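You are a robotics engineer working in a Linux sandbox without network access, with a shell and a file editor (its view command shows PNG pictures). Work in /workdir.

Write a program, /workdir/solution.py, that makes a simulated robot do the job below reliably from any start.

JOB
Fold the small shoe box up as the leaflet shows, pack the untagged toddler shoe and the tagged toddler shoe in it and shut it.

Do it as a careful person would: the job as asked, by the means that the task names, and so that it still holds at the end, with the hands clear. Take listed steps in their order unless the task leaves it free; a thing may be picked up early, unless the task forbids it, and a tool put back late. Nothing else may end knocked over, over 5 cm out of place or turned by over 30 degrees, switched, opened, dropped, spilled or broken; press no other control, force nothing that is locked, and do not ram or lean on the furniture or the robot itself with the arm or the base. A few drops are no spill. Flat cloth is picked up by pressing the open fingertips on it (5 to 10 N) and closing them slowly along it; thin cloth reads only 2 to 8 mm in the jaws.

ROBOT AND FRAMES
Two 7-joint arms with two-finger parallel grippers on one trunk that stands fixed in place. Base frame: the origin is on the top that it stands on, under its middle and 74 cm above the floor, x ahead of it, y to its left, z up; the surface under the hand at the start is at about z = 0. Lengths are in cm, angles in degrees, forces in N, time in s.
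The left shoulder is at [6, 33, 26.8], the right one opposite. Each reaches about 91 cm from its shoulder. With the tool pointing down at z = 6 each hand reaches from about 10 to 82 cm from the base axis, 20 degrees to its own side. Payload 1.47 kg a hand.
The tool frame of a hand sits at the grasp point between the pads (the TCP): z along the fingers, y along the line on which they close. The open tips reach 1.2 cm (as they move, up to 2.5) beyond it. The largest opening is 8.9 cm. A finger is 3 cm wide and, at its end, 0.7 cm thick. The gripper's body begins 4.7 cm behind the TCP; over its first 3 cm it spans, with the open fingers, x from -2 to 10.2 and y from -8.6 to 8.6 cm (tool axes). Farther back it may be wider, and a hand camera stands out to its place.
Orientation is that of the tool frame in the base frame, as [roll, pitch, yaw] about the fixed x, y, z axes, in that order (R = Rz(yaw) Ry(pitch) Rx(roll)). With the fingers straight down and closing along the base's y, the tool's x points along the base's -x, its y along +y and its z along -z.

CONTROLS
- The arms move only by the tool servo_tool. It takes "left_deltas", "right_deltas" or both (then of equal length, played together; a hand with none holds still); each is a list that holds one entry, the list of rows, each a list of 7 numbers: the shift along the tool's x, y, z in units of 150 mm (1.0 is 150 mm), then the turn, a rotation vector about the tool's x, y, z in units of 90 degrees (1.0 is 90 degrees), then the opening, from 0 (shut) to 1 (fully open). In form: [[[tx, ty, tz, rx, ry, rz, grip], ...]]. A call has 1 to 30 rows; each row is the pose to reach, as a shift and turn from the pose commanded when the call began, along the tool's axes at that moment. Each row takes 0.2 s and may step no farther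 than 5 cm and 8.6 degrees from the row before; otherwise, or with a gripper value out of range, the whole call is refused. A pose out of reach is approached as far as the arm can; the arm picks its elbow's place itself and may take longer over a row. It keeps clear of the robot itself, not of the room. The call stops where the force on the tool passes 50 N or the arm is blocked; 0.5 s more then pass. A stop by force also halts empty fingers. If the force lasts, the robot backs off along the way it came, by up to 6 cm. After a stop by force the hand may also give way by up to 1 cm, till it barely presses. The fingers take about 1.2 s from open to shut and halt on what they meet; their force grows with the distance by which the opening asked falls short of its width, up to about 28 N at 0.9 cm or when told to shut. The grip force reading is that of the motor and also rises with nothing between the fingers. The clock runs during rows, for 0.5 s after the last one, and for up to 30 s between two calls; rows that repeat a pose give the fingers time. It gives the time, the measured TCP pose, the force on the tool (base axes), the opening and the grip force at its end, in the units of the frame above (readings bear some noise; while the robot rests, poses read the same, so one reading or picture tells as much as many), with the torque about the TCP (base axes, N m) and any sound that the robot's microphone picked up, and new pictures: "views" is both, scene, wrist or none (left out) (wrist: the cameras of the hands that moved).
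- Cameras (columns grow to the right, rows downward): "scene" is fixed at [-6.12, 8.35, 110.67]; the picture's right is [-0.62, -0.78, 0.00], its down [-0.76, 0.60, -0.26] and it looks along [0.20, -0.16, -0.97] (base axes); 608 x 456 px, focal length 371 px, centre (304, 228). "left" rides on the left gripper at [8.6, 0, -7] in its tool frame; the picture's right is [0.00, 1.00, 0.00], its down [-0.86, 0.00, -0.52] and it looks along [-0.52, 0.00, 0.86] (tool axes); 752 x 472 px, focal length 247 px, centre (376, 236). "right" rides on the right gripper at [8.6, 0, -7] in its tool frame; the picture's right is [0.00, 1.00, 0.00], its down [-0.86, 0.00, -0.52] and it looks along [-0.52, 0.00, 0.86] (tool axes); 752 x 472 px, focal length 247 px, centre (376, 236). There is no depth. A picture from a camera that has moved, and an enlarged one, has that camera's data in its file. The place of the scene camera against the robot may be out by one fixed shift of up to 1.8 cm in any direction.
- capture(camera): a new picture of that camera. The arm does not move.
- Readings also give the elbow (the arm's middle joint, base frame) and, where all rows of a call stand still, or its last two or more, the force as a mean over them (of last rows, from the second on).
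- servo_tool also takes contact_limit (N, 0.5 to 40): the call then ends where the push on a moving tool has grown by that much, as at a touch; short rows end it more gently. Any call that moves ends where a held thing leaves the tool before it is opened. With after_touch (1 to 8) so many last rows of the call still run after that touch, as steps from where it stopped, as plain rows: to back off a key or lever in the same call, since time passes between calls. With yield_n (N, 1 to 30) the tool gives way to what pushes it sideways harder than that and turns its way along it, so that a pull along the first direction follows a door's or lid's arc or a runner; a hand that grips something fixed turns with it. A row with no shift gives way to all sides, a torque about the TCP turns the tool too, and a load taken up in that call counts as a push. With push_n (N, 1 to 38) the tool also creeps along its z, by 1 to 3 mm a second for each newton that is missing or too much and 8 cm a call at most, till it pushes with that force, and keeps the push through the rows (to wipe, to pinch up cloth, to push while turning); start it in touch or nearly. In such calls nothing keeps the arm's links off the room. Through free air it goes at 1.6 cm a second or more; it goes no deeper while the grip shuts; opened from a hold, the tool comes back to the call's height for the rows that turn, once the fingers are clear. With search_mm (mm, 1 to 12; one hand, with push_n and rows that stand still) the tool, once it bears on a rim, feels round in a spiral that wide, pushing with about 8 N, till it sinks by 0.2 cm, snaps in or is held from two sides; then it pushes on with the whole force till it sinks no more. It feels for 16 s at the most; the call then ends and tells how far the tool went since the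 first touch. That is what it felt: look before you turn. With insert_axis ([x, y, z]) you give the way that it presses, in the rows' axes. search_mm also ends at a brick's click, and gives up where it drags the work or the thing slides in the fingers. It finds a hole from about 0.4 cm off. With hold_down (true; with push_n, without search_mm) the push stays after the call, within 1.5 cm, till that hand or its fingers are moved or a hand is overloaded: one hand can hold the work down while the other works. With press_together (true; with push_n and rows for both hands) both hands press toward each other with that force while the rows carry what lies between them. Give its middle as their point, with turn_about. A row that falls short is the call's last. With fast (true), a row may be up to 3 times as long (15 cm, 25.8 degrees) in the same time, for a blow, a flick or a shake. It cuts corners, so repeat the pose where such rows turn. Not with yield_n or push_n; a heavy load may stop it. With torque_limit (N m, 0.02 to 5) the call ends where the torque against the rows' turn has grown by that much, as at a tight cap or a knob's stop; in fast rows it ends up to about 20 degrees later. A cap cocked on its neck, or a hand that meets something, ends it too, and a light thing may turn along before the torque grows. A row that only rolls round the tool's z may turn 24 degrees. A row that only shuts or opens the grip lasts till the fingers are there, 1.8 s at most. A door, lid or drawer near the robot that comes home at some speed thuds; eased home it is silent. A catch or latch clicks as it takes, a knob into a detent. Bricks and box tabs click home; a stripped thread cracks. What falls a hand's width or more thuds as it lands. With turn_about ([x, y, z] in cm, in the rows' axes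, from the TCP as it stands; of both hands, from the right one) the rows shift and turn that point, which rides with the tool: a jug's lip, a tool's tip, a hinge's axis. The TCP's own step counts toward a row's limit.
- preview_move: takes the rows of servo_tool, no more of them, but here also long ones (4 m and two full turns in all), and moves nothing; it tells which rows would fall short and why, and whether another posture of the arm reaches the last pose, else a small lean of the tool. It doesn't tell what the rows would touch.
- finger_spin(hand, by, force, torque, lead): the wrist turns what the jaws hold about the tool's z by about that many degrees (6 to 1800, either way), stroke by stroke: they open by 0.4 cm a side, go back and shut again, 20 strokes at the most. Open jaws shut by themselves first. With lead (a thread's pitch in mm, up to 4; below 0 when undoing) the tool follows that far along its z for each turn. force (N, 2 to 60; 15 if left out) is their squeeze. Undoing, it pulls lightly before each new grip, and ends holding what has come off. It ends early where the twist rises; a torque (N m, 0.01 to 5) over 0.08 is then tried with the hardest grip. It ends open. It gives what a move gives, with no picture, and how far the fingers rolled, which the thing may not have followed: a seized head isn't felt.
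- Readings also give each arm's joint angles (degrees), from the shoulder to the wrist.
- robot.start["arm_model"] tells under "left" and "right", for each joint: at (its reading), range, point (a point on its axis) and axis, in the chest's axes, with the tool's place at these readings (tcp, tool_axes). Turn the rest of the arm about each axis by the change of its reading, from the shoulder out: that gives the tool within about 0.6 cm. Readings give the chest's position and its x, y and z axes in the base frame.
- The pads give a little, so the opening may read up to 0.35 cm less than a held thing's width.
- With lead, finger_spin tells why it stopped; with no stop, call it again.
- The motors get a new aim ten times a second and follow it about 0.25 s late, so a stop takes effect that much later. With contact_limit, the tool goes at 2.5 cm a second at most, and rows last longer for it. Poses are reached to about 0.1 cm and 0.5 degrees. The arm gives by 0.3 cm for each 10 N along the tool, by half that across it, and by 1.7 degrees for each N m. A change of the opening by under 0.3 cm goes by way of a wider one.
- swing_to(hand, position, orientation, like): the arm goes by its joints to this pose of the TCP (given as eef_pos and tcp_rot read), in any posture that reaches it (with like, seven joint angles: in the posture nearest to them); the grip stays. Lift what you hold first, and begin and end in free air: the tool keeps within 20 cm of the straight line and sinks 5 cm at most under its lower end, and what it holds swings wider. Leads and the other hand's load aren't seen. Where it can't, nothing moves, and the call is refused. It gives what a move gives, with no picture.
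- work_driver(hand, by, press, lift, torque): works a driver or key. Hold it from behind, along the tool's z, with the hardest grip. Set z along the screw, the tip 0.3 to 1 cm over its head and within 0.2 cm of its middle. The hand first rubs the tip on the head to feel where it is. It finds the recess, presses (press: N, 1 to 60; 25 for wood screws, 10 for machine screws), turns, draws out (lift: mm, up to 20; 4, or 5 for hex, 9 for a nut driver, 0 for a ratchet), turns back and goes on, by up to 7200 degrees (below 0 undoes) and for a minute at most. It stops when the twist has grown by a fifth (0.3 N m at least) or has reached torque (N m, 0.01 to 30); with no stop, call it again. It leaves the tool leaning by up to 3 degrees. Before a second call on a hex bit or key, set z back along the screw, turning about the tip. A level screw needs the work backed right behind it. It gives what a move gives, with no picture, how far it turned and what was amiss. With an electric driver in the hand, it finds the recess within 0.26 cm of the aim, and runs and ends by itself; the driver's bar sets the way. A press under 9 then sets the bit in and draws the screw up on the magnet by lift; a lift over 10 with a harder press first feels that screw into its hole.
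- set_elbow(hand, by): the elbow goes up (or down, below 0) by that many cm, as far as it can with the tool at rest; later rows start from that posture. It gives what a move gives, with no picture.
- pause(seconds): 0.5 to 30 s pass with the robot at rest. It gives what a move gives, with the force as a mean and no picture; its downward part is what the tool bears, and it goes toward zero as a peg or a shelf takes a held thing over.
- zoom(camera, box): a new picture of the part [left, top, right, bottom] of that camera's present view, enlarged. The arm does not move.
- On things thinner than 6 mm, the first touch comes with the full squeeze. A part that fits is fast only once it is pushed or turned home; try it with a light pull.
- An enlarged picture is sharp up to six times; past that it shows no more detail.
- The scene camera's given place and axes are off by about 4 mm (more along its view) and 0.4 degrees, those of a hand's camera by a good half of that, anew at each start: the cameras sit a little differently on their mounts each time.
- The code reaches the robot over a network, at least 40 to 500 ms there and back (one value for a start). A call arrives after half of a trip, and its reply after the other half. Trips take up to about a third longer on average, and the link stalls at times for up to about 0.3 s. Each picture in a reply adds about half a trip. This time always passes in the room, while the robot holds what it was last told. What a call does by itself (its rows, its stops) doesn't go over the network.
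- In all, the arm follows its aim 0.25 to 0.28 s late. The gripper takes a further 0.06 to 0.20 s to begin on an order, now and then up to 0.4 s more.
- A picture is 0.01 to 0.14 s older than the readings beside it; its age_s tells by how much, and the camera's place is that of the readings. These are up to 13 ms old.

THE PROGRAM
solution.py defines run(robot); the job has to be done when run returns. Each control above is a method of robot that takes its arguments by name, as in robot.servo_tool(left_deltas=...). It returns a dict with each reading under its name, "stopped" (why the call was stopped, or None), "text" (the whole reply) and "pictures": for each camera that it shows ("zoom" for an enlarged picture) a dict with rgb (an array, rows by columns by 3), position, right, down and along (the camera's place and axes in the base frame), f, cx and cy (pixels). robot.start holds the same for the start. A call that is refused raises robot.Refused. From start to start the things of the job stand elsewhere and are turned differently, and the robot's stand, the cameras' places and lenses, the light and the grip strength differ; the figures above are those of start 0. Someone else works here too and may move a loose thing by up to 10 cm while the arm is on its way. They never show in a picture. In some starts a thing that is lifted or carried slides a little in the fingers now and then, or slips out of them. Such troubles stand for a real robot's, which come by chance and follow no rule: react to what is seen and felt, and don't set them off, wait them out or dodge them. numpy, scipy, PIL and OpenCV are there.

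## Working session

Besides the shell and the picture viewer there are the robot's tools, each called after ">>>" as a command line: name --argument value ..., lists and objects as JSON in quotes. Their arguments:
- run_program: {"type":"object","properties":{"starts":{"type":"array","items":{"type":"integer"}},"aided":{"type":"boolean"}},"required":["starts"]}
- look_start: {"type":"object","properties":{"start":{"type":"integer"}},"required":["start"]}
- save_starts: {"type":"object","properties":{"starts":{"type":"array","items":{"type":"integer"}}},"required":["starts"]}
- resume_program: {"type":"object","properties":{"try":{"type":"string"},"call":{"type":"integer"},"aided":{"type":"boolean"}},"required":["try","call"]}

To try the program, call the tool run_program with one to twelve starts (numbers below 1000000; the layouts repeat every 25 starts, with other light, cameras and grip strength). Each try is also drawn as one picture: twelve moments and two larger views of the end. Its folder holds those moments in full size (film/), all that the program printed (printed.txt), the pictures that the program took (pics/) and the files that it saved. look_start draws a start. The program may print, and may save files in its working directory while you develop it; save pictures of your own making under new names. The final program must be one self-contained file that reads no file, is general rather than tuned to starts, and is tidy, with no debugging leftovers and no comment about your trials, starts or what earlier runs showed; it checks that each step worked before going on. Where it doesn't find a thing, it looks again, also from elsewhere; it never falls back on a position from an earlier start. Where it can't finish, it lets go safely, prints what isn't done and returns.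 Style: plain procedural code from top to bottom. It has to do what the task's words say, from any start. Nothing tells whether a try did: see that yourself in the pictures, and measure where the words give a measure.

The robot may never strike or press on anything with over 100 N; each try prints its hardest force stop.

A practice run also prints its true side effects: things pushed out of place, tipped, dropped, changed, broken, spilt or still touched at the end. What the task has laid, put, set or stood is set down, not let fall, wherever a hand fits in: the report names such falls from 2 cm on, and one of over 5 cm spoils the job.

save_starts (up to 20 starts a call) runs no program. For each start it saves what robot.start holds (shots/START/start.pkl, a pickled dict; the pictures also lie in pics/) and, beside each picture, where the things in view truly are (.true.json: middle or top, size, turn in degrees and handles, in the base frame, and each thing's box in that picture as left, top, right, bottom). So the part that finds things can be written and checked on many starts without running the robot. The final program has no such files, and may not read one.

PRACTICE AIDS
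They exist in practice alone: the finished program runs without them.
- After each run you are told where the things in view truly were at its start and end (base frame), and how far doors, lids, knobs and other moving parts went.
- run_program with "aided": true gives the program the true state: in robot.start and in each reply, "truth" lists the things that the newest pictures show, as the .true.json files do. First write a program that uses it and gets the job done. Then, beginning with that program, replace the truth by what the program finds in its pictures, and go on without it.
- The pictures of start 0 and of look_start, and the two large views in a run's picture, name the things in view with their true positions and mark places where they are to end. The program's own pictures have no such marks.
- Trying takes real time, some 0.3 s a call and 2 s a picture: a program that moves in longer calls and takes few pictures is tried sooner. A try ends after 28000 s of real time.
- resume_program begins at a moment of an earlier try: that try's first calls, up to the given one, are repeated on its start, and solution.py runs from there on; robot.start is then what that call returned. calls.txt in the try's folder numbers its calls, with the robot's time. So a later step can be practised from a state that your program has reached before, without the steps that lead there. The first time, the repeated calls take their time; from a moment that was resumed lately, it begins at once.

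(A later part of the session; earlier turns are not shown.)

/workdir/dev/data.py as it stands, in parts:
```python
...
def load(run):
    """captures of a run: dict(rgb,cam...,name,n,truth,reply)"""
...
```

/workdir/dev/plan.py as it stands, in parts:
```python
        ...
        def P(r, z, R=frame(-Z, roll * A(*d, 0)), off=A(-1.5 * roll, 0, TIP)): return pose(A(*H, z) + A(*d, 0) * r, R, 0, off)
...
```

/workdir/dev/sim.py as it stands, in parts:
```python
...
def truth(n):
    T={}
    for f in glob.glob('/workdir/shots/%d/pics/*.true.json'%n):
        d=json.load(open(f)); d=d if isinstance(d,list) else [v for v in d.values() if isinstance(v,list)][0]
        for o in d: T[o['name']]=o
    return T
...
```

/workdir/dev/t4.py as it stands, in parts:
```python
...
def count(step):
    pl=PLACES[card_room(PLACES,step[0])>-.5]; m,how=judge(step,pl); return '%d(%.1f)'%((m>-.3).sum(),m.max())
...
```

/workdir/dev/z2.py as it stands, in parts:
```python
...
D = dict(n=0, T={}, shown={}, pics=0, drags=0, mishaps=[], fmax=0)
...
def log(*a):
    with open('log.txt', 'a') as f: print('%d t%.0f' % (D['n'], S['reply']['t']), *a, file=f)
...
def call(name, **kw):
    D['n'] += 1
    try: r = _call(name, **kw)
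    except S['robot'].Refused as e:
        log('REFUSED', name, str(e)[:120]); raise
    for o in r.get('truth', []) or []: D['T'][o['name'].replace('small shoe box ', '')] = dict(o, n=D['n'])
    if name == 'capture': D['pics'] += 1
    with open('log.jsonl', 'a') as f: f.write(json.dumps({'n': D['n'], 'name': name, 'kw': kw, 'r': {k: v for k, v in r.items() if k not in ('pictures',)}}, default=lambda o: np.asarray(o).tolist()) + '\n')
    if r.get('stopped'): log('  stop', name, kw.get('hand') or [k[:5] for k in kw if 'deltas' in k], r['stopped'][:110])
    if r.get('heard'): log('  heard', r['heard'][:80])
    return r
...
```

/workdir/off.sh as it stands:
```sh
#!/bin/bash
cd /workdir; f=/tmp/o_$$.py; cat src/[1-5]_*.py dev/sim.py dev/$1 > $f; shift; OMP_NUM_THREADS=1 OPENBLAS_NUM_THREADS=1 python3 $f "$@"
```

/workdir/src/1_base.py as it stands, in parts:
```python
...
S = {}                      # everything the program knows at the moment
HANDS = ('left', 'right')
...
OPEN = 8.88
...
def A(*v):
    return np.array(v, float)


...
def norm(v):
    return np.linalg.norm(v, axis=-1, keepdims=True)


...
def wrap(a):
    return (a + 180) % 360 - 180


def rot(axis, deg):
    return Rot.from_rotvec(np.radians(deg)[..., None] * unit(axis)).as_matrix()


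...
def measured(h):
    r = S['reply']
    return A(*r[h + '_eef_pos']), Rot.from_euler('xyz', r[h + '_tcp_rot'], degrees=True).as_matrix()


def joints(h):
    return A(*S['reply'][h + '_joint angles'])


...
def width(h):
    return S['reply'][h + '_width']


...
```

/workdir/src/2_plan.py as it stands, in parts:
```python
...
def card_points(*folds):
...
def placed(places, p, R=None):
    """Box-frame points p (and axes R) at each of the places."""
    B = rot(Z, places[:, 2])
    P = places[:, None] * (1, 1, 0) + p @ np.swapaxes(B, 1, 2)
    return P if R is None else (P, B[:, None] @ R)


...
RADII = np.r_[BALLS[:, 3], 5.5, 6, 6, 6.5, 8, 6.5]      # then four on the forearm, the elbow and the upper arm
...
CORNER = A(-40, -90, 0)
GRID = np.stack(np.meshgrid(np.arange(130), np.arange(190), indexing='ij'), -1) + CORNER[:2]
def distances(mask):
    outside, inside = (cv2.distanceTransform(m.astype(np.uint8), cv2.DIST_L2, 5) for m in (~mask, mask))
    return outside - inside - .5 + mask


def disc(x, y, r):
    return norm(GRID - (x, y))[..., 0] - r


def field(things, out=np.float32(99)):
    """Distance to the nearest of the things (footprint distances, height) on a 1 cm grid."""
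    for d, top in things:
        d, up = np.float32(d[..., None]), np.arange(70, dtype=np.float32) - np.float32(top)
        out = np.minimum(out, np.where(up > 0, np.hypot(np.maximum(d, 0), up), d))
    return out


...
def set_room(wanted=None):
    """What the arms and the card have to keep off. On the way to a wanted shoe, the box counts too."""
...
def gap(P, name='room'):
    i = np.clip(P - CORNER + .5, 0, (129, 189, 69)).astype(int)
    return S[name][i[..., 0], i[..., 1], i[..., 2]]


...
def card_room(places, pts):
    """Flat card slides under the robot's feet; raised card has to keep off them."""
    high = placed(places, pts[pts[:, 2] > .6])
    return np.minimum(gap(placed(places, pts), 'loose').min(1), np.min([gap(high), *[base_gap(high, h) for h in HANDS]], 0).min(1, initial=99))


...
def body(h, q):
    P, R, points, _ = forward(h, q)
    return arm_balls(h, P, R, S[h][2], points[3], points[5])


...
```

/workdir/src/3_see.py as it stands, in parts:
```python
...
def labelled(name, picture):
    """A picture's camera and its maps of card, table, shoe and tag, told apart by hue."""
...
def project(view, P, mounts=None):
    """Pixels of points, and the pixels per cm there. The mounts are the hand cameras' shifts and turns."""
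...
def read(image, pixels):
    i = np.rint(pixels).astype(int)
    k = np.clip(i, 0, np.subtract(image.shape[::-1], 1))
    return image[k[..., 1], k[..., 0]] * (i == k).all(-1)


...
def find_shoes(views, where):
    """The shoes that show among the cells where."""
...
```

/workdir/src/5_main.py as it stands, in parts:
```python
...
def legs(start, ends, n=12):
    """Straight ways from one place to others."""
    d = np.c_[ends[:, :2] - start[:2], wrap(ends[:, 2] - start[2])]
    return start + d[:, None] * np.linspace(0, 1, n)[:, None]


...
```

```bash
cd /workdir; cat > lg.py <<'E'
import json,sys,glob,numpy as np
d=sorted(glob.glob('/workdir/runs/*'+sys.argv[1]))[-1]
a,b=int(sys.argv[2]),int(sys.argv[3]); hs=sys.argv[4:] or ['left','right']
for l in map(json.loads,open(d+'/log.jsonl')):
    r=l['r']
    if a<=l['n']<=b and 'left_eef_pos' in r and l['name']!='capture':
        print(l['n'],r['t'],l['name'][:2],''.join(k[0]+str(len(v[0])) for k,v in l['kw'].items() if 'delt' in k),*[('%s %s F%s w%s'%(r[h+'_eef_pos'],[round(x) for x in r[h+'_tcp_rot']],r.get(h+'_mean force',r[h+'_wrist_force']),r[h+'_width'])).replace(',','') for h in hs if h!='j'],*([[round(x) for x in r[hs[0]+'_joint angles']],r[hs[0]+'_elbow']] if 'j' in hs else []),(r['stopped'] or '')[:20])
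E
python3 lg.py 057_start1 84 88 left j; python3 lg.py 057_start1 194 198 left j; python3 lg.py 057_start1 480 485 left right j;  python3 lg.py 057_start12 471 476 left right j; python3 - <<'E'
import json
for d,n in (('1',88),('1',485),('12',476),('10',544)):
    for l in map(json.loads,open('/workdir/runs/057_start%s/log.jsonl'%d)):
        if l['n']==n: print(l['r']['text'][:700].split('left_eef')[0]); print({k:v for k,v in l['r'].items() if 'torque' in k})
E
```

```text
84 139.8 se l16 [29.25 17.44 2.65] [-180 -1 81] F[3.08 14.8 0.06] w0.0 [32, -8, 2, 167, -1, 22, 116] [6.83, 32.14, 56.52] 
85 145.8 se l27 [29.18 15.73 7.08] [180 0 80] F[-0.16 -0.31 -0.04] w0.0 [34, -17, 3, 164, 2, 33, 116] [2.75, 34.96, 56.2] 
86 147.8 se l7 [29.49 17.81 2.58] [180 0 80] F[0.4 0.6 -0.4] w0.0 [31, -8, 2, 168, 1, 21, 113] [7.05, 32.19, 56.52] 
87 151.2 se l14 [29.08 17.02 4.17] [-179 -1 81] F[2.6 21.4 4.0] w0.0 [32, -12, 4, 166, 0, 27, 116] [5.23, 33.27, 56.76] 
88 152.6 se l30 [28.95 15.48 5.84] [-179 -2 81] F[1.0 0.5 1.6] w0.0 [32, -14, 6, 164, 0, 32, 120] [4.33, 33.57, 56.19] stopped in row 5 (le
194 329.6 se l17 [26.97 20.19 2.79] [-180 0 61] F[6.14 11.85 0.23] w0.02 [-4, -20, 46, 172, 34, 26, 71] [-0.07, 28.72, 55.5] 
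195 334.0 se l19 [26.52 18.91 6.35] [-180 0 61] F[-0.11 -0.12 0.27] w0.02 [0, -31, 43, 171, 35, 39, 71] [-5.99, 29.32, 53.92] 
196 335.9 se l7 [27.36 20.64 2.55] [-180 0 61] F[0.9 0.4 0.1] w0.02 [-5, -18, 45, 172, 33, 25, 69] [1.07, 28.74, 55.81] 
197 338.9 se l12 [26.76 19.87 4.11] [-180 0 61] F[5.3 18.2 4.5] w0.02 [-2, -24, 45, 172, 34, 31, 72] [-2.62, 29.19, 55.01] 
198 340.6 se l30 [25.84 18.04 6.59] [-179 0 61] F[-0.3 -0.2 -0.4] w0.02 [2, -32, 44, 170, 34, 40, 75] [-6.63, 29.84, 53.72] stopped in row 6 (le
480 829.9 se l2 [36.27 30.21 14.83] [168 25 -24] F[-0.4 -0.5 0.4] w8.74 [24.72 1.51 8.83] [-179 14 -18] F[0.4 0.0 11.1] w0.0 [7, -3, -4, 133, 3, 78, -19] [10.05, 32.86, 56.48] 
482 831.9 se l6 [36.09 30.72 6.88] [168 25 -24] F[0.3 0.5 0.4] w8.74 [24.73 1.51 8.82] [-179 14 -18] F[1.8 1.0 11.4] w0.0 [7, 6, -4, 138, 4, 64, -21] [14.22, 32.43, 55.37] 
483 837.0 se l23 [32.5 20.18 7.51] [155 22 -28] F[0.6 0.9 1.0] w8.74 [24.71 1.52 8.83] [-179 14 -18] F[-0.1 0.8 11.8] w0.0 [12, 4, 1, 142, 20, 64, -24] [13.0, 31.56, 55.54] 
484 840.8 se l16 [31.61 15.66 8.49] [155 22 -28] F[0.52 0.58 0.78] w3.83 [24.73 1.51 8.82] [-179 14 -18] F[0.61 0.09 11.5] w0.0 [15, 3, 5, 141, 24, 64, -19] [12.23, 30.97, 55.92] 
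485 842.9 se l11 [31.44 14.28 8.13] [168 25 -25] F[-1.4 1.4 6.3] w3.78 [25.04 1.53 8.9] [-179 14 -19] F[2.2 -0.4 1.6] w0.0 [19, 4, 8, 138, 14, 63, -4] [12.81, 29.77, 55.94] stopped in row 7 (le
471 807.2 se l2 [26.92 26.55 14.89] [168 25 22] F[0.0 0.3 -0.6] w8.8 [39.09 -2.59 9.04] [-172 0 27] F[-1.4 1.1 13.3] w0.02 [-2, -30, 0, 158, 20, 73, 12] [-3.83, 32.81, 55.09] 
473 809.2 se l6 [25.82 26.26 6.87] [168 25 25] F[-0.1 -0.8 0.3] w8.8 [39.09 -2.6 9.04] [-172 0 27] F[-0.6 -0.7 12.6] w0.02 [-1, -20, 0, 166, 26, 55, 8] [0.84, 32.58, 56.15] 
474 814.4 se l23 [31.47 16.62 7.32] [156 22 21] F[-0.8 0.2 2.1] w8.8 [39.1 -2.6 9.04] [-172 0 27] F[-0.2 0.1 12.5] w0.02 [10, -10, 5, 160, 50, 46, 0] [6.05, 32.61, 56.67] 
475 818.2 se l16 [34.26 12.85 8.4] [156 22 20] F[0.14 1.08 2.48] w3.81 [39.13 -2.56 9.04] [-172 -1 27] F[0.17 0.52 12.28] w0.02 [13, -6, 8, 153, 51, 45, 5] [8.07, 31.77, 56.65] 
476 820.1 se l11 [35.28 11.48 8.44] [168 25 24] F[-0.6 0.3 4.5] w3.27 [39.22 -2.63 8.91] [-172 -1 27] F[0.7 -0.4 2.5] w0.02 [14, 1, 10, 144, 35, 50, 24] [11.12, 30.33, 55.94] stopped in row 7 (le
t: 152.6

{'left_wrist_torque': [-0.01, 0.0, 0.03], 'right_wrist_torque': [-0.09, 0.08, 0.04]}
t: 842.9

{'left_wrist_torque': [-0.09, 0.05, -0.01], 'right_wrist_torque': [0.02, 0.06, -0.04]}
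t: 820.1

{'left_wrist_torque': [0.02, -0.05, 0.01], 'right_wrist_torque': [0.03, 0.04, -0.01]}
t: 982.0

{'left_wrist_torque': [-0.01, -0.02, 0.0], 'right_wrist_torque': [0.04, 0.02, -0.04]}
```

View /workdir/runs/057_start1/film.png

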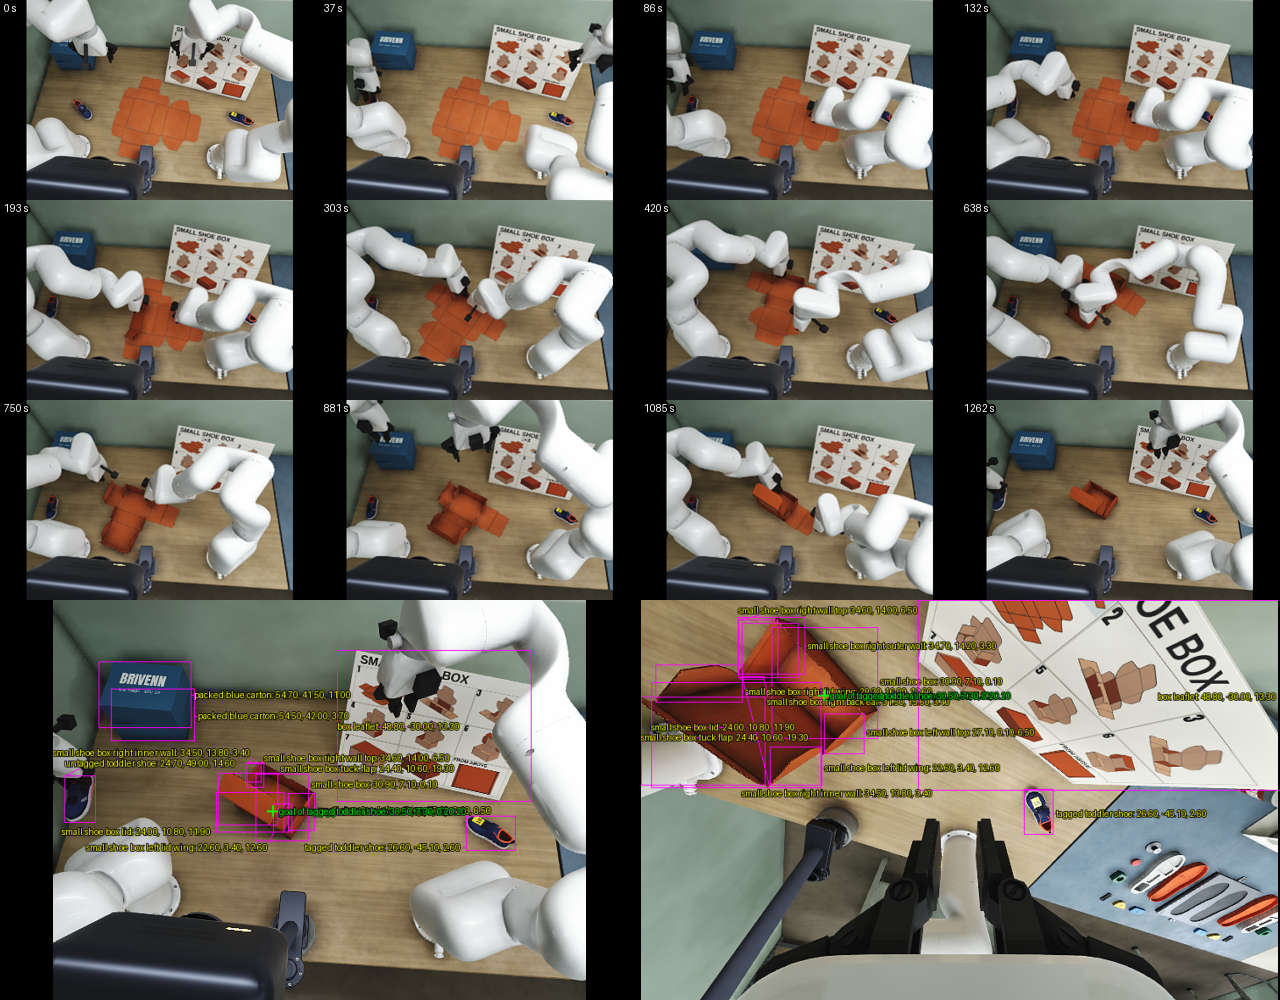

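```bash
cd /workdir; cat > an1.py <<'E'
import json,sys,glob,numpy as np
def sh(k): k=k.replace('small shoe box ',''); return ''.join(w[0] for w in k.split()) if k!='lid' else k
for d in sorted(glob.glob('/workdir/runs/%s_*'%sys.argv[1])):
    L=[json.loads(l) for l in open(d+'/log.jsonl')]; print(d[-8:])
    def rows(l): return next(((k[:-7],len(v[0])) for k,v in l['kw'].items() if 'delt' in k),(None,0))
    out=[]
    for i,l in enumerate(L[:-3]):
        h,n=rows(l)
        if n==30 and rows(L[i-2])[1] in(6,7,8) and 11<=rows(L[i-1])[1]<=15 and L[i-1]['r'][h+'_width']<.1:
            F=lambda l:np.array(l['r'].get(h+'_mean force',l['r'][h+'_wrist_force']))
            k=i-4 if L[i-4]['name']=='servo_tool' and rows(L[i-4])[0]==h else i-5
            out.append('%d:%.0f/%.0f/%.0f%s'%(l['n'],np.hypot(*F(L[k])[:2]),np.hypot(*F(L[i-3])[:2]),np.hypot(*F(L[i-1])[:2]),'!'*bool(l['r']['stopped'])))
    print('  ',*out)
    for i,l in enumerate(L[:-3]):
        if l['name']=='capture' and rows(L[i+2])[1] in (22,23,24) and rows(L[i+3])[1] in(15,16,17) and i>5:
            h=rows(L[i+2])[0]; o='left' if h=='right' else 'right'
            print('  roll',l['n'],*['%s=%.0f'%(sh(t['name']),t['now']) for t in l['r'].get('truth',[]) if 'now' in t and 'wing' not in t['name'] and 'tuck' not in t['name']],'|',*['%.0f,%.0f%s'%(np.hypot(*(F:=m['r'].get(h+'_mean force',m['r'][h+'_wrist_force']))[:2]),F[2],'!'*bool(m['r']['stopped'])+'c'*(m['r'].get('heard') or '').count('click')) for m in L[i+2:i+11] if rows(m)[0]==h])
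E
python3 an1.py 057; ls runs/057_start12/pics | sed -n '150,175p' | tr '\n' ' '
```

```text
7_start1
   66:14/0/1 88:15/0/22! 110:10/3/8 198:13/0/19! 225:1/1/1 263:5/1/1 291:4/4/3 332:11/1/2 360:4/3/1 411:7/3/5
  roll 481 lbe=98 lfe=90 lid=-4 bw=78 low=0 lwt=1 riw=39 fw=87 liw=-0 rwt=6 | 1,1 1,1 2,6! 1,-0
  roll 538 lbe=99 lfe=90 lid=-6 bw=79 low=0 lwt=1 riw=51 fw=87 liw=-0 rwt=8 | 1,0 1,0 1,2 4,3 4,14 6,19 8,24 11,29 14,36
  roll 600 lbe=92 lid=-22 lfe=90 bw=92 low=0 lwt=1 liw=-0 fw=87 rwt=40 | 1,1 4,2 3,1 9,5 8,11 9,17 9,19 10,28cc 0,0
  roll 699 rfe=90 rwt=86 riw=94 row=90 rbe=90 fw=90 bw=91 liw=46 lid=-9 lwt=-1 lfe=90 | 2,1 1,1 1,0 3,4 8,11 7,16 9,20!cc 3,2! 2,2!
_start10
   79:5/4/3 171:7/4/0 197:5/2/0 241:4/3/1 271:7/3/1 299:6/0/4 341:7/4/9 461:6/2/4
  roll 404 lbe=87 lid=-16 bw=84 lfe=90 low=0 lwt=1 riw=45 liw=-0 rwt=-0 fw=85 | 1,1 1,0 2,0 2,3 4,10 7,15 8,17 10,22cc 0,0
  roll 532 rfe=90 rwt=87 riw=93 row=90 rbe=90 fw=90 liw=10 bw=84 lwt=33 lid=-4 lfe=90 | 1,0 0,1 1,0 1,4 3,13cc 4,26 0,0 2,0
_start12
   130:5/9/3 216:7/3/0 241:3/3/1 286:8/0/12 312:6/3/1 358:4/3/1
  roll 472 lbe=99 lfe=92 lid=-6 bw=71 low=0 riw=36 lwt=1 fw=87 liw=-0 rwt=8 | 1,2 1,2 1,4! 1,0
7_start7
   135:6/6/3 220:7/1/1 261:11/0/15 289:4/4/1 320:3/7/1 348:9/3/0 392:7/7/5 511:7/1/4
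  roll 456 lbe=89 lid=-15 bw=85 low=0 lwt=1 riw=45 fw=87 liw=-0 rwt=-1 rbe=93 | 1,1 0,0 2,0 2,-0 3,10 5,15 8,18cc 9,21 0,-0
  roll 569 rfe=90 rwt=87 riw=94 row=90 rbe=90 fw=90 liw=42 bw=86 lid=-4 lwt=2 | 0,0 0,1 1,-0 3,4 5,13 4,16 5,21cc 0,-0 1,-0
7_start8
   95:5/4/3 188:5/3/1 212:4/3/1 239:7/3/1 265:5/3/1 308:6/3/0 336:8/3/7 464:7/4/6
  roll 421 lbe=91 lid=-16 lfe=90 bw=87 low=0 lwt=1 riw=42 liw=-0 fw=86 rwt=4 | 1,1 1,1 1,-0 3,2 8,12 8,16 9,21!cc 2,1! 1,1!
  roll 534 rfe=90 rwt=87 riw=94 row=90 rbe=90 fw=90 bw=84 liw=45 lid=-5 lwt=-1 lfe=90 | 0,1 1,0 2,1 3,-0 5,11 5,14 7,18 11,25cc 0,-0
7_start9
   113:4/10/4 198:7/1/1 240:5/1/1 269:10/0/14 316:6/3/1 343:4/4/1
  roll 459 lbe=96 lfe=92 lid=-17 bw=92 low=0 lwt=1 riw=41 fw=86 liw=-0 rwt=3 | 2,1 2,2 1,-1 6,6 7,11 7,17 8,23 10,29 3,5!cc
  roll 561 rwt=92 riw=88 row=90 rbe=90 fw=90 bw=86 liw=43 lid=-7 lwt=2 lfe=92 | 0,2 0,0 0,0 3,2 6,12 8,17 9,21!cc 2,2! 3,2!
416_right.png 427_left.json 427_left.png 442_left.json 442_left.png 443_right.json 443_right.png 450_right.json 450_right.png 459_left.json 459_left.png 472_left.json 472_left.png 473_right.json 473_right.png 482_left.json 482_left.png 491_left.json 491_left.png 492_right.json 492_right.png 501_left.json 501_left.png 508_right.json 508_right.png 523_left.json 
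```

```bash
cd /workdir; cat > lb.py <<'E'
# like lg.py, but fingertip and force in the box frame (place given by the last look)
import json,sys,glob,re,numpy as np
from scipy.spatial.transform import Rotation as Rot
np.set_printoptions(precision=1,suppress=True)
d=sorted(glob.glob('/workdir/runs/*'+sys.argv[1]))[-1]
a,b=int(sys.argv[2]),int(sys.argv[3]); hs=sys.argv[4:] or ['left','right']
for l in open(d+'/log.txt'):
    w=l.split()
    if int(w[0])<=a and w[2]=='look': P=np.array(w[3].split(','),float)
B=Rot.from_euler('z',P[2],degrees=True).as_matrix()
def f(v,n=1): return ','.join('%.*f'%(n,x) for x in v)
for l in map(json.loads,open(d+'/log.jsonl')):
    r=l['r']
    if a<=l['n']<=b and 'left_eef_pos' in r and l['name']!='capture':
        o=[]
        for h in hs:
            R=Rot.from_euler('xyz',r[h+'_tcp_rot'],degrees=True).as_matrix(); w=r[h+'_width']
            p=(r[h+'_eef_pos']+R[:,2]*(-3.2+np.sqrt(5.7**2-(w/2-.85)**2))-P*(1,1,0))@B
            o.append('%s(%s) F(%s) w%.1f'%(h[0],f(p),f(np.array(r.get(h+'_mean force',r[h+'_wrist_force']))@B,0),w))
        print(l['n'],l['name'][:2],''.join(k[0]+str(len(v[0])) for k,v in l['kw'].items() if 'delt' in k),*o,(r['stopped'] or '')[:40],r.get('heard') or '')
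E
python3 lb.py 057_start12 454 469; echo; python3 lb.py 057_start1 462 478; echo; python3 lb.py 057_start10 385 401; python3 mont.py @057_start12 472_left @057_start1 481_left 2>&1 | tail -1; cat mont.py
```

```text
454 se l4 l(3.9,-5.8,3.3) F(0,0,0) w0.2 r(-6.8,15.7,47.5) F(0,-0,0) w2.7  
455 se r1 l(3.9,-5.8,3.3) F(0,0,-0) w0.2 r(-6.8,15.7,47.5) F(-0,-0,-0) w0.0  
456 sw  l(3.9,-5.8,3.3) F(0,1,0) w0.2 r(-10.0,14.4,9.0) F(-0,-0,1) w0.0  
457 se r2 l(3.9,-5.8,3.3) F(0,0,0) w0.2 r(-10.0,14.2,9.1) F(-0,-1,-1) w0.0  
459 se r7 l(3.9,-5.8,3.3) F(0,0,0) w0.2 r(-10.0,14.5,2.1) F(0,0,-0) w0.0  
460 se r11 l(4.0,-5.9,3.3) F(1,-2,-1) w0.2 r(-7.8,13.1,2.1) F(-1,2,1) w0.0  
461 se r10 l(4.0,-6.0,3.3) F(0,-4,-0) w0.2 r(-7.8,11.4,4.6) F(-0,4,0) w0.0  
462 se r10 l(4.0,-6.1,3.3) F(1,-5,-0) w0.2 r(-7.7,8.4,6.4) F(0,4,7) w0.0  
463 se r10 l(4.0,-6.0,3.3) F(1,-5,0) w0.2 r(-7.7,5.0,6.7) F(0,4,15) w0.0  
464 se r6 l(4.0,-6.0,3.3) F(1,-4,-0) w0.2 r(-7.7,3.8,6.6) F(1,2,14) w0.0  
465 se l3 l(4.0,-6.0,3.3) F(-0,0,0) w3.1 r(-7.7,3.8,6.6) F(1,2,14) w0.0  
466 se l3 l(4.0,-5.6,10.4) F(1,0,0) w3.1 r(-7.7,3.8,6.6) F(1,0,14) w0.0  
467 se l1 l(4.0,-5.6,11.6) F(-0,-0,0) w8.8 r(-7.7,3.8,6.6) F(1,2,14) w0.0  
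468 sw  l(12.6,-22.2,24.4) F(1,-1,0) w8.8 r(-7.7,3.7,6.6) F(-0,2,14) w0.0  
469 sw  l(19.9,-2.2,15.6) F(1,0,1) w8.8 r(-7.7,3.7,6.6) F(0,1,14) w0.0  

462 se r1 l(4.2,-5.8,3.2) F(-0,-0,0) w0.2 r(-22.8,-14.7,35.5) F(-0,-0,0) w0.0  
463 sw  l(4.2,-5.8,3.2) F(0,1,-1) w0.2 r(-10.0,14.2,9.4) F(0,-0,-1) w0.0  
464 se r2 l(4.2,-5.8,3.2) F(-0,0,-1) w0.2 r(-9.9,14.2,9.5) F(1,1,1) w0.0  
466 se r7 l(4.2,-5.8,3.2) F(-0,0,-0) w0.2 r(-10.2,14.4,2.5) F(1,-1,0) w0.0  
467 se r10 l(4.2,-5.9,3.2) F(0,-3,-1) w0.2 r(-8.0,12.9,2.5) F(-1,2,1) w0.0  
468 se r10 l(4.2,-6.0,3.2) F(1,-4,-0) w0.2 r(-8.0,11.2,5.2) F(-0,4,1) w0.0  
469 se r10 l(4.2,-6.0,3.2) F(1,-4,0) w0.2 r(-7.8,8.4,6.8) F(-1,5,6) w0.0  
470 se r10 l(4.2,-6.0,3.2) F(1,-4,0) w0.2 r(-7.6,4.9,6.9) F(-0,1,11) w0.0  
471 se r6 l(4.1,-5.8,3.2) F(-1,-1,-0) w0.2 r(-7.7,3.9,6.5) F(-0,1,7) w0.0  
472 se r3 l(4.2,-5.8,3.2) F(-1,-1,0) w0.2 r(-7.6,3.8,6.5) F(-0,0,10) w0.0  
473 se r3 l(4.2,-5.8,3.2) F(-2,-1,-0) w0.2 r(-7.6,3.8,6.5) F(-0,-1,12) w0.0  
474 se l3 l(4.2,-5.8,3.2) F(-0,-0,0) w3.1 r(-7.5,3.8,6.5) F(0,-0,12) w0.0  
475 se l3 l(4.2,-5.8,10.0) F(0,-0,0) w3.1 r(-7.5,3.7,6.5) F(1,-0,12) w0.0  
476 se l1 l(4.2,-5.9,11.2) F(0,-0,0) w8.7 r(-7.5,3.7,6.5) F(0,-1,12) w0.0  
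477 sw  l(14.4,-8.8,12.6) F(1,-1,0) w8.7 r(-7.5,3.7,6.5) F(-1,-0,11) w0.0  
478 sw  l(17.2,-4.0,12.9) F(0,-0,0) w8.7 r(-7.5,3.7,6.5) F(1,-0,12) w0.0  

385 sw  l(-15.4,7.8,27.5) F(0,-0,-0) w0.0 r(3.8,-5.7,3.2) F(-0,0,0) w0.2  
386 sw  l(-12.8,12.4,18.5) F(0,0,1) w0.0 r(3.8,-5.7,3.3) F(1,0,0) w0.2  
387 sw  l(-10.1,14.3,9.1) F(1,0,1) w0.0 r(3.8,-5.7,3.2) F(0,-0,-0) w0.2  
388 se l2 l(-10.0,14.3,9.2) F(-0,1,0) w0.0 r(3.8,-5.7,3.2) F(1,1,-0) w0.2  
390 se l7 l(-10.0,14.4,2.0) F(1,0,0) w0.0 r(3.8,-5.7,3.3) F(1,0,-1) w0.2  
391 se l11 l(-7.9,13.0,2.2) F(-0,3,2) w0.0 r(3.9,-5.8,3.3) F(1,-3,-1) w0.2  
392 se l10 l(-7.9,11.2,4.8) F(-0,4,0) w0.0 r(3.9,-6.0,3.2) F(1,-4,0) w0.2  
393 se l10 l(-7.9,8.6,6.3) F(-1,4,6) w0.0 r(3.9,-6.0,3.2) F(1,-5,0) w0.2  
394 se l10 l(-8.1,5.7,6.6) F(-5,1,16) w0.0 r(3.9,-6.0,3.2) F(0,-5,1) w0.2  
395 se l6 l(-8.0,4.5,6.4) F(-3,2,9) w0.0 r(3.9,-6.0,3.2) F(2,-4,-1) w0.2  
396 se l3 l(-8.0,4.6,6.4) F(-4,1,12) w0.0 r(3.9,-6.0,3.2) F(2,-5,0) w0.2  
397 se r3 l(-8.0,4.6,6.4) F(-3,1,12) w0.0 r(3.9,-5.7,3.3) F(0,-1,-0) w3.1  
398 se r3 l(-8.0,4.6,6.4) F(-5,-0,13) w0.0 r(3.9,-5.9,10.3) F(-0,-1,-0) w3.1  
399 se r1 l(-8.0,4.6,6.4) F(-3,1,13) w0.0 r(3.9,-5.9,11.5) F(0,-0,-0) w8.8  
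400 sw  l(-8.0,4.6,6.4) F(-3,1,12) w0.0 r(7.3,-0.1,23.0) F(-0,1,0) w8.8  
401 sw  l(-8.0,4.6,6.4) F(-3,2,12) w0.0 r(24.4,8.9,14.8) F(1,0,-0) w8.8  
IndexError: list index out of range
import sys,glob,cv2,numpy as np
# mont.py [run] name[:x0,y0,x1,y1] ... -> m.png
a=sys.argv[1:]; d=sorted(glob.glob('/workdir/runs/*'))[-1]
if a[0].startswith('@'): d=glob.glob('/workdir/runs/%s_*'%a.pop(0)[1:])[0]
T=[]
for s in a:
    n,*c=s.split(':'); f=n if '/' in n else glob.glob(d+'/**/%s*.png'%n,recursive=True)[0]; im=cv2.imread(f)
    if c: x0,y0,x1,y1=map(int,c[0].split(',')); im=im[y0:y1,x0:x1]
    k=min(500/im.shape[1],380/im.shape[0]) if len(a)>1 else 1000/im.shape[1]; im=cv2.resize(im,None,fx=k,fy=k,interpolation=cv2.INTER_AREA if k<1 else cv2.INTER_CUBIC)
    cv2.putText(im,n[-14:],(4,14),0,.45,(255,255,0)); T.append(im)
W=max(t.shape[1] for t in T); H=max(t.shape[0] for t in T); n=min(len(T),2 if len(T)<=4 else 3)
M=np.zeros((H*((len(T)+n-1)//n),W*n,3),np.uint8)
for i,t in enumerate(T): M[i//n*H:i//n*H+t.shape[0],i%n*W:i%n*W+t.shape[1]]=t
cv2.imwrite('/workdir/m.png',M)
```

```bash
cd /workdir; sed -i "s|if a\[0\].startswith('@'): d=.*||; s|^for s in a:|for s in a:\n    if s[0]=='@': d=sorted(glob.glob('/workdir/runs/*%s'%s[1:]))[-1]; continue|; s|if len(a)>1 else|if sum(x[0]!='@' for x in a)>1 else|" mont.py; python3 mont.py @057_start12 473_right 472_left @057_start1 482_left @057_start10 405_right 2>&1 | tail -1; ls runs/057_start12/pics | grep -E "^4[5-8].*png" | tr '\n' ' ';  ls runs/057_start1/pics | grep -E "^4[6-9].*png" | tr '\n' ' '; ls runs/057_start10/pics | grep -E "^(39|40).*png" | tr '\n' ' '
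```

```text
IndexError: list index out of range
450_right.png 459_left.png 472_left.png 473_right.png 482_left.png 467_left.png 468_right.png 477_right.png 487_left.png 499_left.png 393_left.png 394_right.png 399_left.png 407_right.png 
```

```bash
cd /workdir; grep -n "capture" runs/057_start12/calls.txt | sed -n '72,84p'; python3 - <<'E'
import json,glob
for d in ('12',):
    L=[json.loads(l) for l in open('/workdir/runs/057_start%s/log.jsonl'%d)]
    c=[(l['n'],l['kw']['camera']) for l in L if l['name']=='capture']
    p=sorted(glob.glob('/workdir/runs/057_start%s/pics/*.png'%d),key=lambda f:int(f.split('/')[-1].split('_')[0])); print(len(c),len(p),[x.split('/')[-1] for x in p[:6]],c[:4])
    print(list(zip(c[-16:],[x.split('/')[-1] for x in p[-16:]])))
E
```

```text
369:369 622.9 s capture
379:379 639.9 s capture
393:393 674.1 s capture
394:394 674.2 s capture
401:401 683.2 s capture
410:410 697.0 s capture
422:422 719.0 s capture
423:423 719.2 s capture
432:432 737.3 s capture
440:440 756.9 s capture
441:441 757.0 s capture
450:450 771.0 s capture
457:457 781.1 s capture
92 95 ['000_scene.png', '000_left.png', '000_right.png', '007_left.png', '012_right.png', '017_right.png'] [(6, 'left'), (10, 'right'), (14, 'right'), (16, 'right')]
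[((411, 'left'), '459_left.png'), ((423, 'left'), '472_left.png'), ((424, 'right'), '473_right.png'), ((433, 'left'), '482_left.png'), ((441, 'left'), '491_left.png'), ((442, 'right'), '492_right.png'), ((451, 'left'), '501_left.png'), ((458, 'right'), '508_right.png'), ((472, 'left'), '523_left.png'), ((479, 'left'), '530_left.png'), ((480, 'right'), '531_right.png'), ((486, 'right'), '538_right.png'), ((490, 'right'), '542_right.png'), ((494, 'right'), '546_right.png'), ((498, 'right'), '550_right.png'), ((502, 'right'), '554_right.png')]
```

```bash
cd /workdir; cat > pic.py <<'E'
import json,glob
def pic(d,n):
    c=[l['n'] for l in map(json.loads,open(d+'/log.jsonl')) if l['name']=='capture']
    p=[f for f in sorted(glob.glob(d+'/pics/*.png'),key=lambda f:int(f.split('/')[-1].split('_')[0])) if not f.split('/')[-1].startswith('000')]
    return p[len(p)-len(c)+c.index(n)]
E
sed -i "s|f=n if '/' in n else|f=n if '/' in n else pic(d,int(n[1:])) if n[0]=='n' else|; s|^import sys,glob,cv2,numpy as np|import sys,glob,cv2,numpy as np\nfrom pic import pic|" mont.py
python3 - <<'E'
p='/workdir/dev/z2.py'; s=open(p).read()
s=s.replace("        log('REFUSED', name, str(e)[:120]); raise","        D['n'] -= 1; log('REFUSED', name, str(e)[:120]); raise")
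open(p,'w').write(s)
E
python3 mont.py @057_start12 n472:100,0,650,420 @057_start1 n481:100,0,650,420 @057_start10 n404:100,0,650,420 @057_start9 n459:100,0,650,420
```

```text
(no output)
```

View /workdir/m.png

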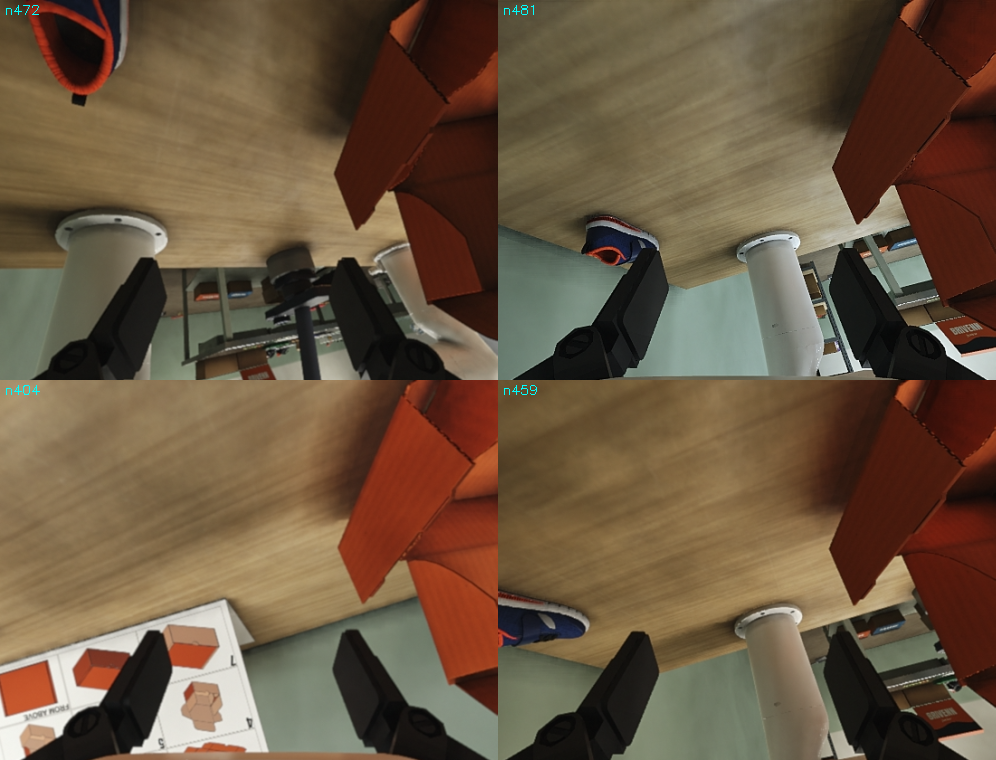

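```bash
cd /workdir; python3 - <<'E'
import json,glob
for d in sorted(glob.glob('/workdir/runs/057_*')):
    last={}
    for l in map(json.loads,open(d+'/log.jsonl')):
        for t in l['r'].get('truth',[]):
            if t['name']=='box leaflet':
                c=t['centre'][:2]+[t['yaw']]
                if last.get('c',c)!=c: print(d[-8:],last['n'],l['n'],last['c'],c)
                last=dict(c=c,n=l['n'])
E
sed -n '/^485/,/^6[0-9][0-9]/p' runs/057_start1/log.txt | cut -c1-150 | head -40; python3 mont.py @057_start12 n34 n39 n52 n56
```

```text
7_start1 47 572 [48.7, -28.1, -102.0] [48.8, -30.0, -101.0]
485 t843   stop servo_tool ['left_'] stopped in row 7 (left hand): the force on the tool passed its limit at 59 N (the readings are from after the 
485 t843 AGAIN the left hand was held up: stopped in row 7 (left hand): the force on the tool passed its limit at 59 N (the readings are from after th
489 t847   view_of 27.3,6.8 32 r103 w198 d0.16
493 t853   view_of 27.3,6.8 35 r62 w166 d0.26
497 t860   view_of 27.3,6.8 38 r107 w241 d0.15
501 t866   view_of 28.0,8.0 41 r126 w183 d0.13
505 t876 look 28.5,2.3,63.7 err(-0.1,-0.1,0.1) r374 w7 d0.06 back=45/35 lid=-18/-0 tuck=70/65 w+=96/95 o+=36/47 t+=87/8 i+=89/51
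508 t883 arranged m1.1 [('l', 0), ('r', 0)] cpu0
514 t890   hover l -0.1,0.2,-0.2 err(-0.1,0.0,-0.3) r93 w10 d0.09
523 t903   hover r -0.4,-0.1,0.3 err(-0.3,-0.2,0.2) r59 w4 d0.10
538 t928   hover l -0.3,0.6,2.0 err(-0.3,-0.2,-0.5) r12 w43 d0.42
554 t959 look 28.3,2.2,63.6 err(-0.1,-0.1,0.2) r190 w7 d0.05 back=40/36 lid=-7/-0 be+=89/89 o+=49/50 t+=19/38 i+=85/67
554 t959 drag l -4.0,-5.7,5.7 -> 31.0,4.8,68.3
561 t974   hover l 0.2,-0.1,-0.6 err(0.1,-0.2,-0.6) r81 w1 d0.10
569 t986 look 31.0,4.8,68.1 err(-0.0,-0.1,-0.1) r219 w3 d0.06 back=35/37 lid=1/-0 tuck=60/62
572 t992 arranged m2.2 [('l', 0), ('r', 0)] cpu4
578 t1000   hover l 0.0,0.1,0.3 err(-0.0,-0.0,0.2) r91 w1 d0.09
586 t1011   hover r -0.2,-0.2,-0.0 err(-0.2,-0.2,-0.0) r84 w4 d0.07
600 t1035   hover l 0.3,0.4,0.5 err(-0.4,-0.2,-1.0) r31 w15 d0.16
```

View /workdir/m.png

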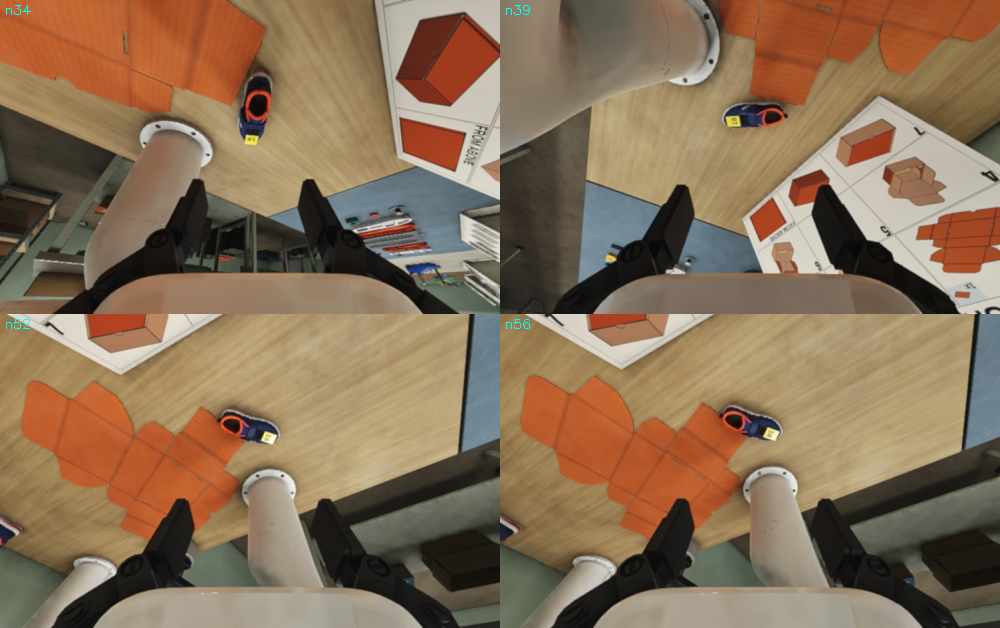

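```bash
cd /workdir; cat >> dev/sim.py <<'E'

sys.path.insert(0,'/workdir')
from pic import pic
from PIL import Image
def rundir(s): return sorted(glob.glob('/workdir/runs/*'+s))[-1]
def calls(d): return [json.loads(l) for l in open(d+'/log.jsonl')]
def restore(d,n):
    f=max(x for x in glob.glob(d+'/S*.pkl') if int(x[-8:-4])<=max(n,min(int(y[-8:-4]) for y in glob.glob(d+'/S*.pkl'))))
    S.clear(); S.update(pickle.load(open(f,'rb'))); S['fixed']=np.float32(np.load(d+'/fixed.npz')['fixed']); set_room()
def view_at(d,n):
    f=pic(d,n); j=json.load(open(f[:-3]+'json')); j['rgb']=np.array(Image.open(f).convert('RGB')); return labelled(f.split('_')[-1][:-4],j)
E
cat > dev/s4.py <<'E'
d=rundir(sys.argv[1]); restore(d,50); T=truth(int(d.split('start')[-1])%25); o=T['box leaflet']
m=(np.abs((GRID-o['centre'][:2])@rot(Z,o['yaw'])[:2,:2])<=A(42,19.3)/2).all(-1); S['leaf']=field([(distances(m),26.5)])
last=None
for l in calls(d):
    S['reply']=l['r']
    if 'left_eef_pos' not in l['r']: continue
    for h in HANDS:
        S[h]=*measured(h),width(h)/OPEN; b=body(h,joints(h)); g=gap(b,'leaf')-RADII; g2=gap(b,'fixed')-RADII
        if g.min()<1 and (h,round(g.min()))!=last: print(l['n'],l['name'],h,g.min().round(1),g2.min().round(1),g.argmin(),b[g.argmin()]); last=(h,round(g.min()))
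im=np.zeros((130,190,3),np.uint8); im[...,0]=m*255; im[...,1]=(S['fixed'][...,20]<0)*255; im[...,2]=(S['fixed'][...,2]<0)*128; cv2.imwrite('/workdir/m.png',cv2.resize(im[40:110],None,fx=4,fy=4,interpolation=0))
E
./off.sh s4.py 057_start1 | head -30
cat > dev/s5.py <<'E'
E=[]
for d in sorted(glob.glob('/workdir/runs/057_*')):
    restore(d,1); L=calls(d); ns=[int(l.split()[0]) for l in open(d+'/log.txt') if l.split()[2]=='shoes' or (l.split()[2]=='view_of' and ' 24 ' in l)]
    print(d[-7:],end=' ')
    for l in L:
        if l['name']=='capture' and l['n'] in ns:
            v=view_at(d,l['n']); hand=A(*l['r']['pictures'][v['name']]['position']) if 'pictures' in l['r'] else v['eye']
            T=[t for t in l['r']['truth'] if 'toddler' in t['name']]
            if not T: continue
            t=min(T,key=lambda t:np.linalg.norm(t['centre']-v['eye'])); c=A(*t['centre'][:2])
            if np.linalg.norm(t['centre']-v['eye'])>40: continue
            f=[s for s in find_shoes([v],S['table']&(disc(*c,14)<0)) if norm(s['place'][:2]-c)<5]
            if f: e=A(*(f[0]['place'][:2]-c),wrap(f[0]['place'][2]-t['yaw']+90)); E.append(e); print('%d%s:%.1f/%.0f%s'%(l['n'],t['name'][0],np.hypot(*e[:2]),e[2],'R'*bool(f[0]['roll'])),end=' ')
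            else: print('%d:none'%l['n'],end=' ')
    print()
print(np.sqrt((A(*E)**2).mean(0)).round(2).tolist())
E
./off.sh s5.py
```

```text
1 servo_tool right -3.3 -2.3 0 [ 43.4 -15.9  25.8]
714 servo_tool right 0.7 0.7 8 [40.1 -6.7 14.9]
_start1 18u:0.5/0 28u:0.4/-2 34t:0.1/1 44t:0.0/1 726u:0.3/-1 
start10 20u:0.2/-0 30u:0.2/-1 36t:0.3/1 46t:0.3/1 557u:0.2/-1 
start12 20u:0.2/-1 30u:0.2/0 34:none 39t:0.2/2 41t:0.2/2 43t:0.2/1 49:none 52t:0.4/7 54t:0.6/13 56t:0.9/18 63t:1.6/5 70t:0.5/10 77:none 80t:0.2/3 82t:0.2/4 84t:0.2/4 90t:0.1/3 100t:0.1/1 
_start7 20u:0.2/0 30u:0.3/0 36t:0.1/-0 46t:0.1/1 593u:0.2/-0 
_start8 23u:0.2/-1 33u:0.3/-1 39t:0.1/0 49t:0.1/0 557u:0.3/-1 
_start9 20u:0.3/-1 30u:0.2/0 593u:0.1/-0 
[0.23, 0.31, 4.41]
```

```bash
cd /workdir; ls runs/057_start1/film | tr '\n' ' '; cat > dev/s6.py <<'E'
d=rundir('057_start1'); restore(d,50); o=truth(1)['box leaflet']; L=calls(d)
# track white sheet's foot corner: fraction of floor seen along a line across the leaflet's left end
c=A(*o['centre'][:2],0); B=rot(Z,o['yaw']); s=np.arange(-25,-16,.25)
P=c+np.c_[s,s*0-8.3,s*0+.8]@B.T
out=[]
for l in L:
    if l['name']=='capture' and 40<l['n']<575:
        v=view_at(d,l['n']); px=project(v,P)[0]; t=read(v['table'],px)>.5; sh=read(v['shade'],px)
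        if t[:5].all() and not t[-4:].any() and (sh[-4:]>4.8).all(): out.append('%d:%.1f'%(l['n'],s[np.argmin(t)]))
print(*out)
E
./off.sh s6.py
```

```text
00_0s.png 01_37s.png 02_86s.png 03_132s.png 04_193s.png 05_303s.png 06_420s.png 07_638s.png 08_750s.png 09_881s.png 10_1085s.png 11_1262s.png 50:-21.8 59:-21.2 71:-21.5 72:-21.8 75:-21.8 81:-21.5 91:-21.5 92:-21.8 97:-21.8 103:-21.5 115:-19.8 116:-21.8 133:-19.0 134:-19.0 141:-19.0 156:-19.0 163:-19.5 172:-19.0 180:-17.5 184:-19.0 191:-17.5 201:-19.5 202:-19.0 205:-19.0 211:-19.5 230:-19.5 231:-19.0 235:-17.8 383:-17.5 384:-18.8 497:-18.8 501:-18.8 561:-19.0 568:-19.0
```

```bash
cd /workdir; grep -A3 "drag" runs/057_start1/log.txt | head -5 | cut -c1-150; cat > dev/s6.py <<'E'
d=rundir('057_start1'); restore(d,116); o=truth(1)['box leaflet']
e=A(*[l.split()[-1] for l in open(d+'/log.txt') if l.split()[2]=='drag'][0].split(','))
pts=card_points(S['fold']); path=legs(S['place'],e[None],24)[0]; print(card_room(path,pts))
m=(np.abs((GRID-o['centre'][:2])@rot(Z,o['yaw'])[:2,:2])<=A(42,19.3)/2).all(-1); S['leaf']=field([(distances(m),26.5)]); print(gap(placed(path,pts),'leaf').min(1))
im=np.zeros((130,190,3),np.uint8); im[...,0]=m*255; im[...,1]=(S['fixed'][...,20]<0)*255; im[...,2]=(S['fixed'][...,2]<0)*128; im=cv2.resize(im,None,fx=5,fy=5,interpolation=0)
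for p in placed(path[::4],pts).reshape(-1,3): cv2.circle(im,np.int32((p-CORNER+.5)[1::-1]*5).tolist(),1,(0,200,255))
cv2.imwrite('/workdir/m.png',im[150:550,150:800])
E
./off.sh s6.py
```

```text
116 t198 drag r -4.0,-5.7,5.7 -> 27.0,3.0,60.6
125 t216   hover r 0.2,0.1,-0.4 err(0.1,-0.1,-0.4) r86 w25 d0.10
134 t232 look 27.2,3.2,60.5 err(-0.1,-0.0,0.0) r335 w31 d0.06
135 t234 arranged m3.0 [('l', 0), ('r', 0)] cpu3
--
[-0.5  0.5  0.5  0.5  0.5 -0.5 -0.5 -0.5 -0.5  0.5  1.5  1.7  2.5  4.5  4.9  6.7  7.5  9.5 10.3 11.5 12.1 12.5 12.5 12.5]
[-0.5  0.5  0.5  0.5  0.5 -0.5 -0.5 -0.5 -0.5  0.5  1.5  1.7  2.5  4.5  4.9  6.7  7.5  9.5 10.3 11.5 12.1 12.5 12.5 12.5]
```

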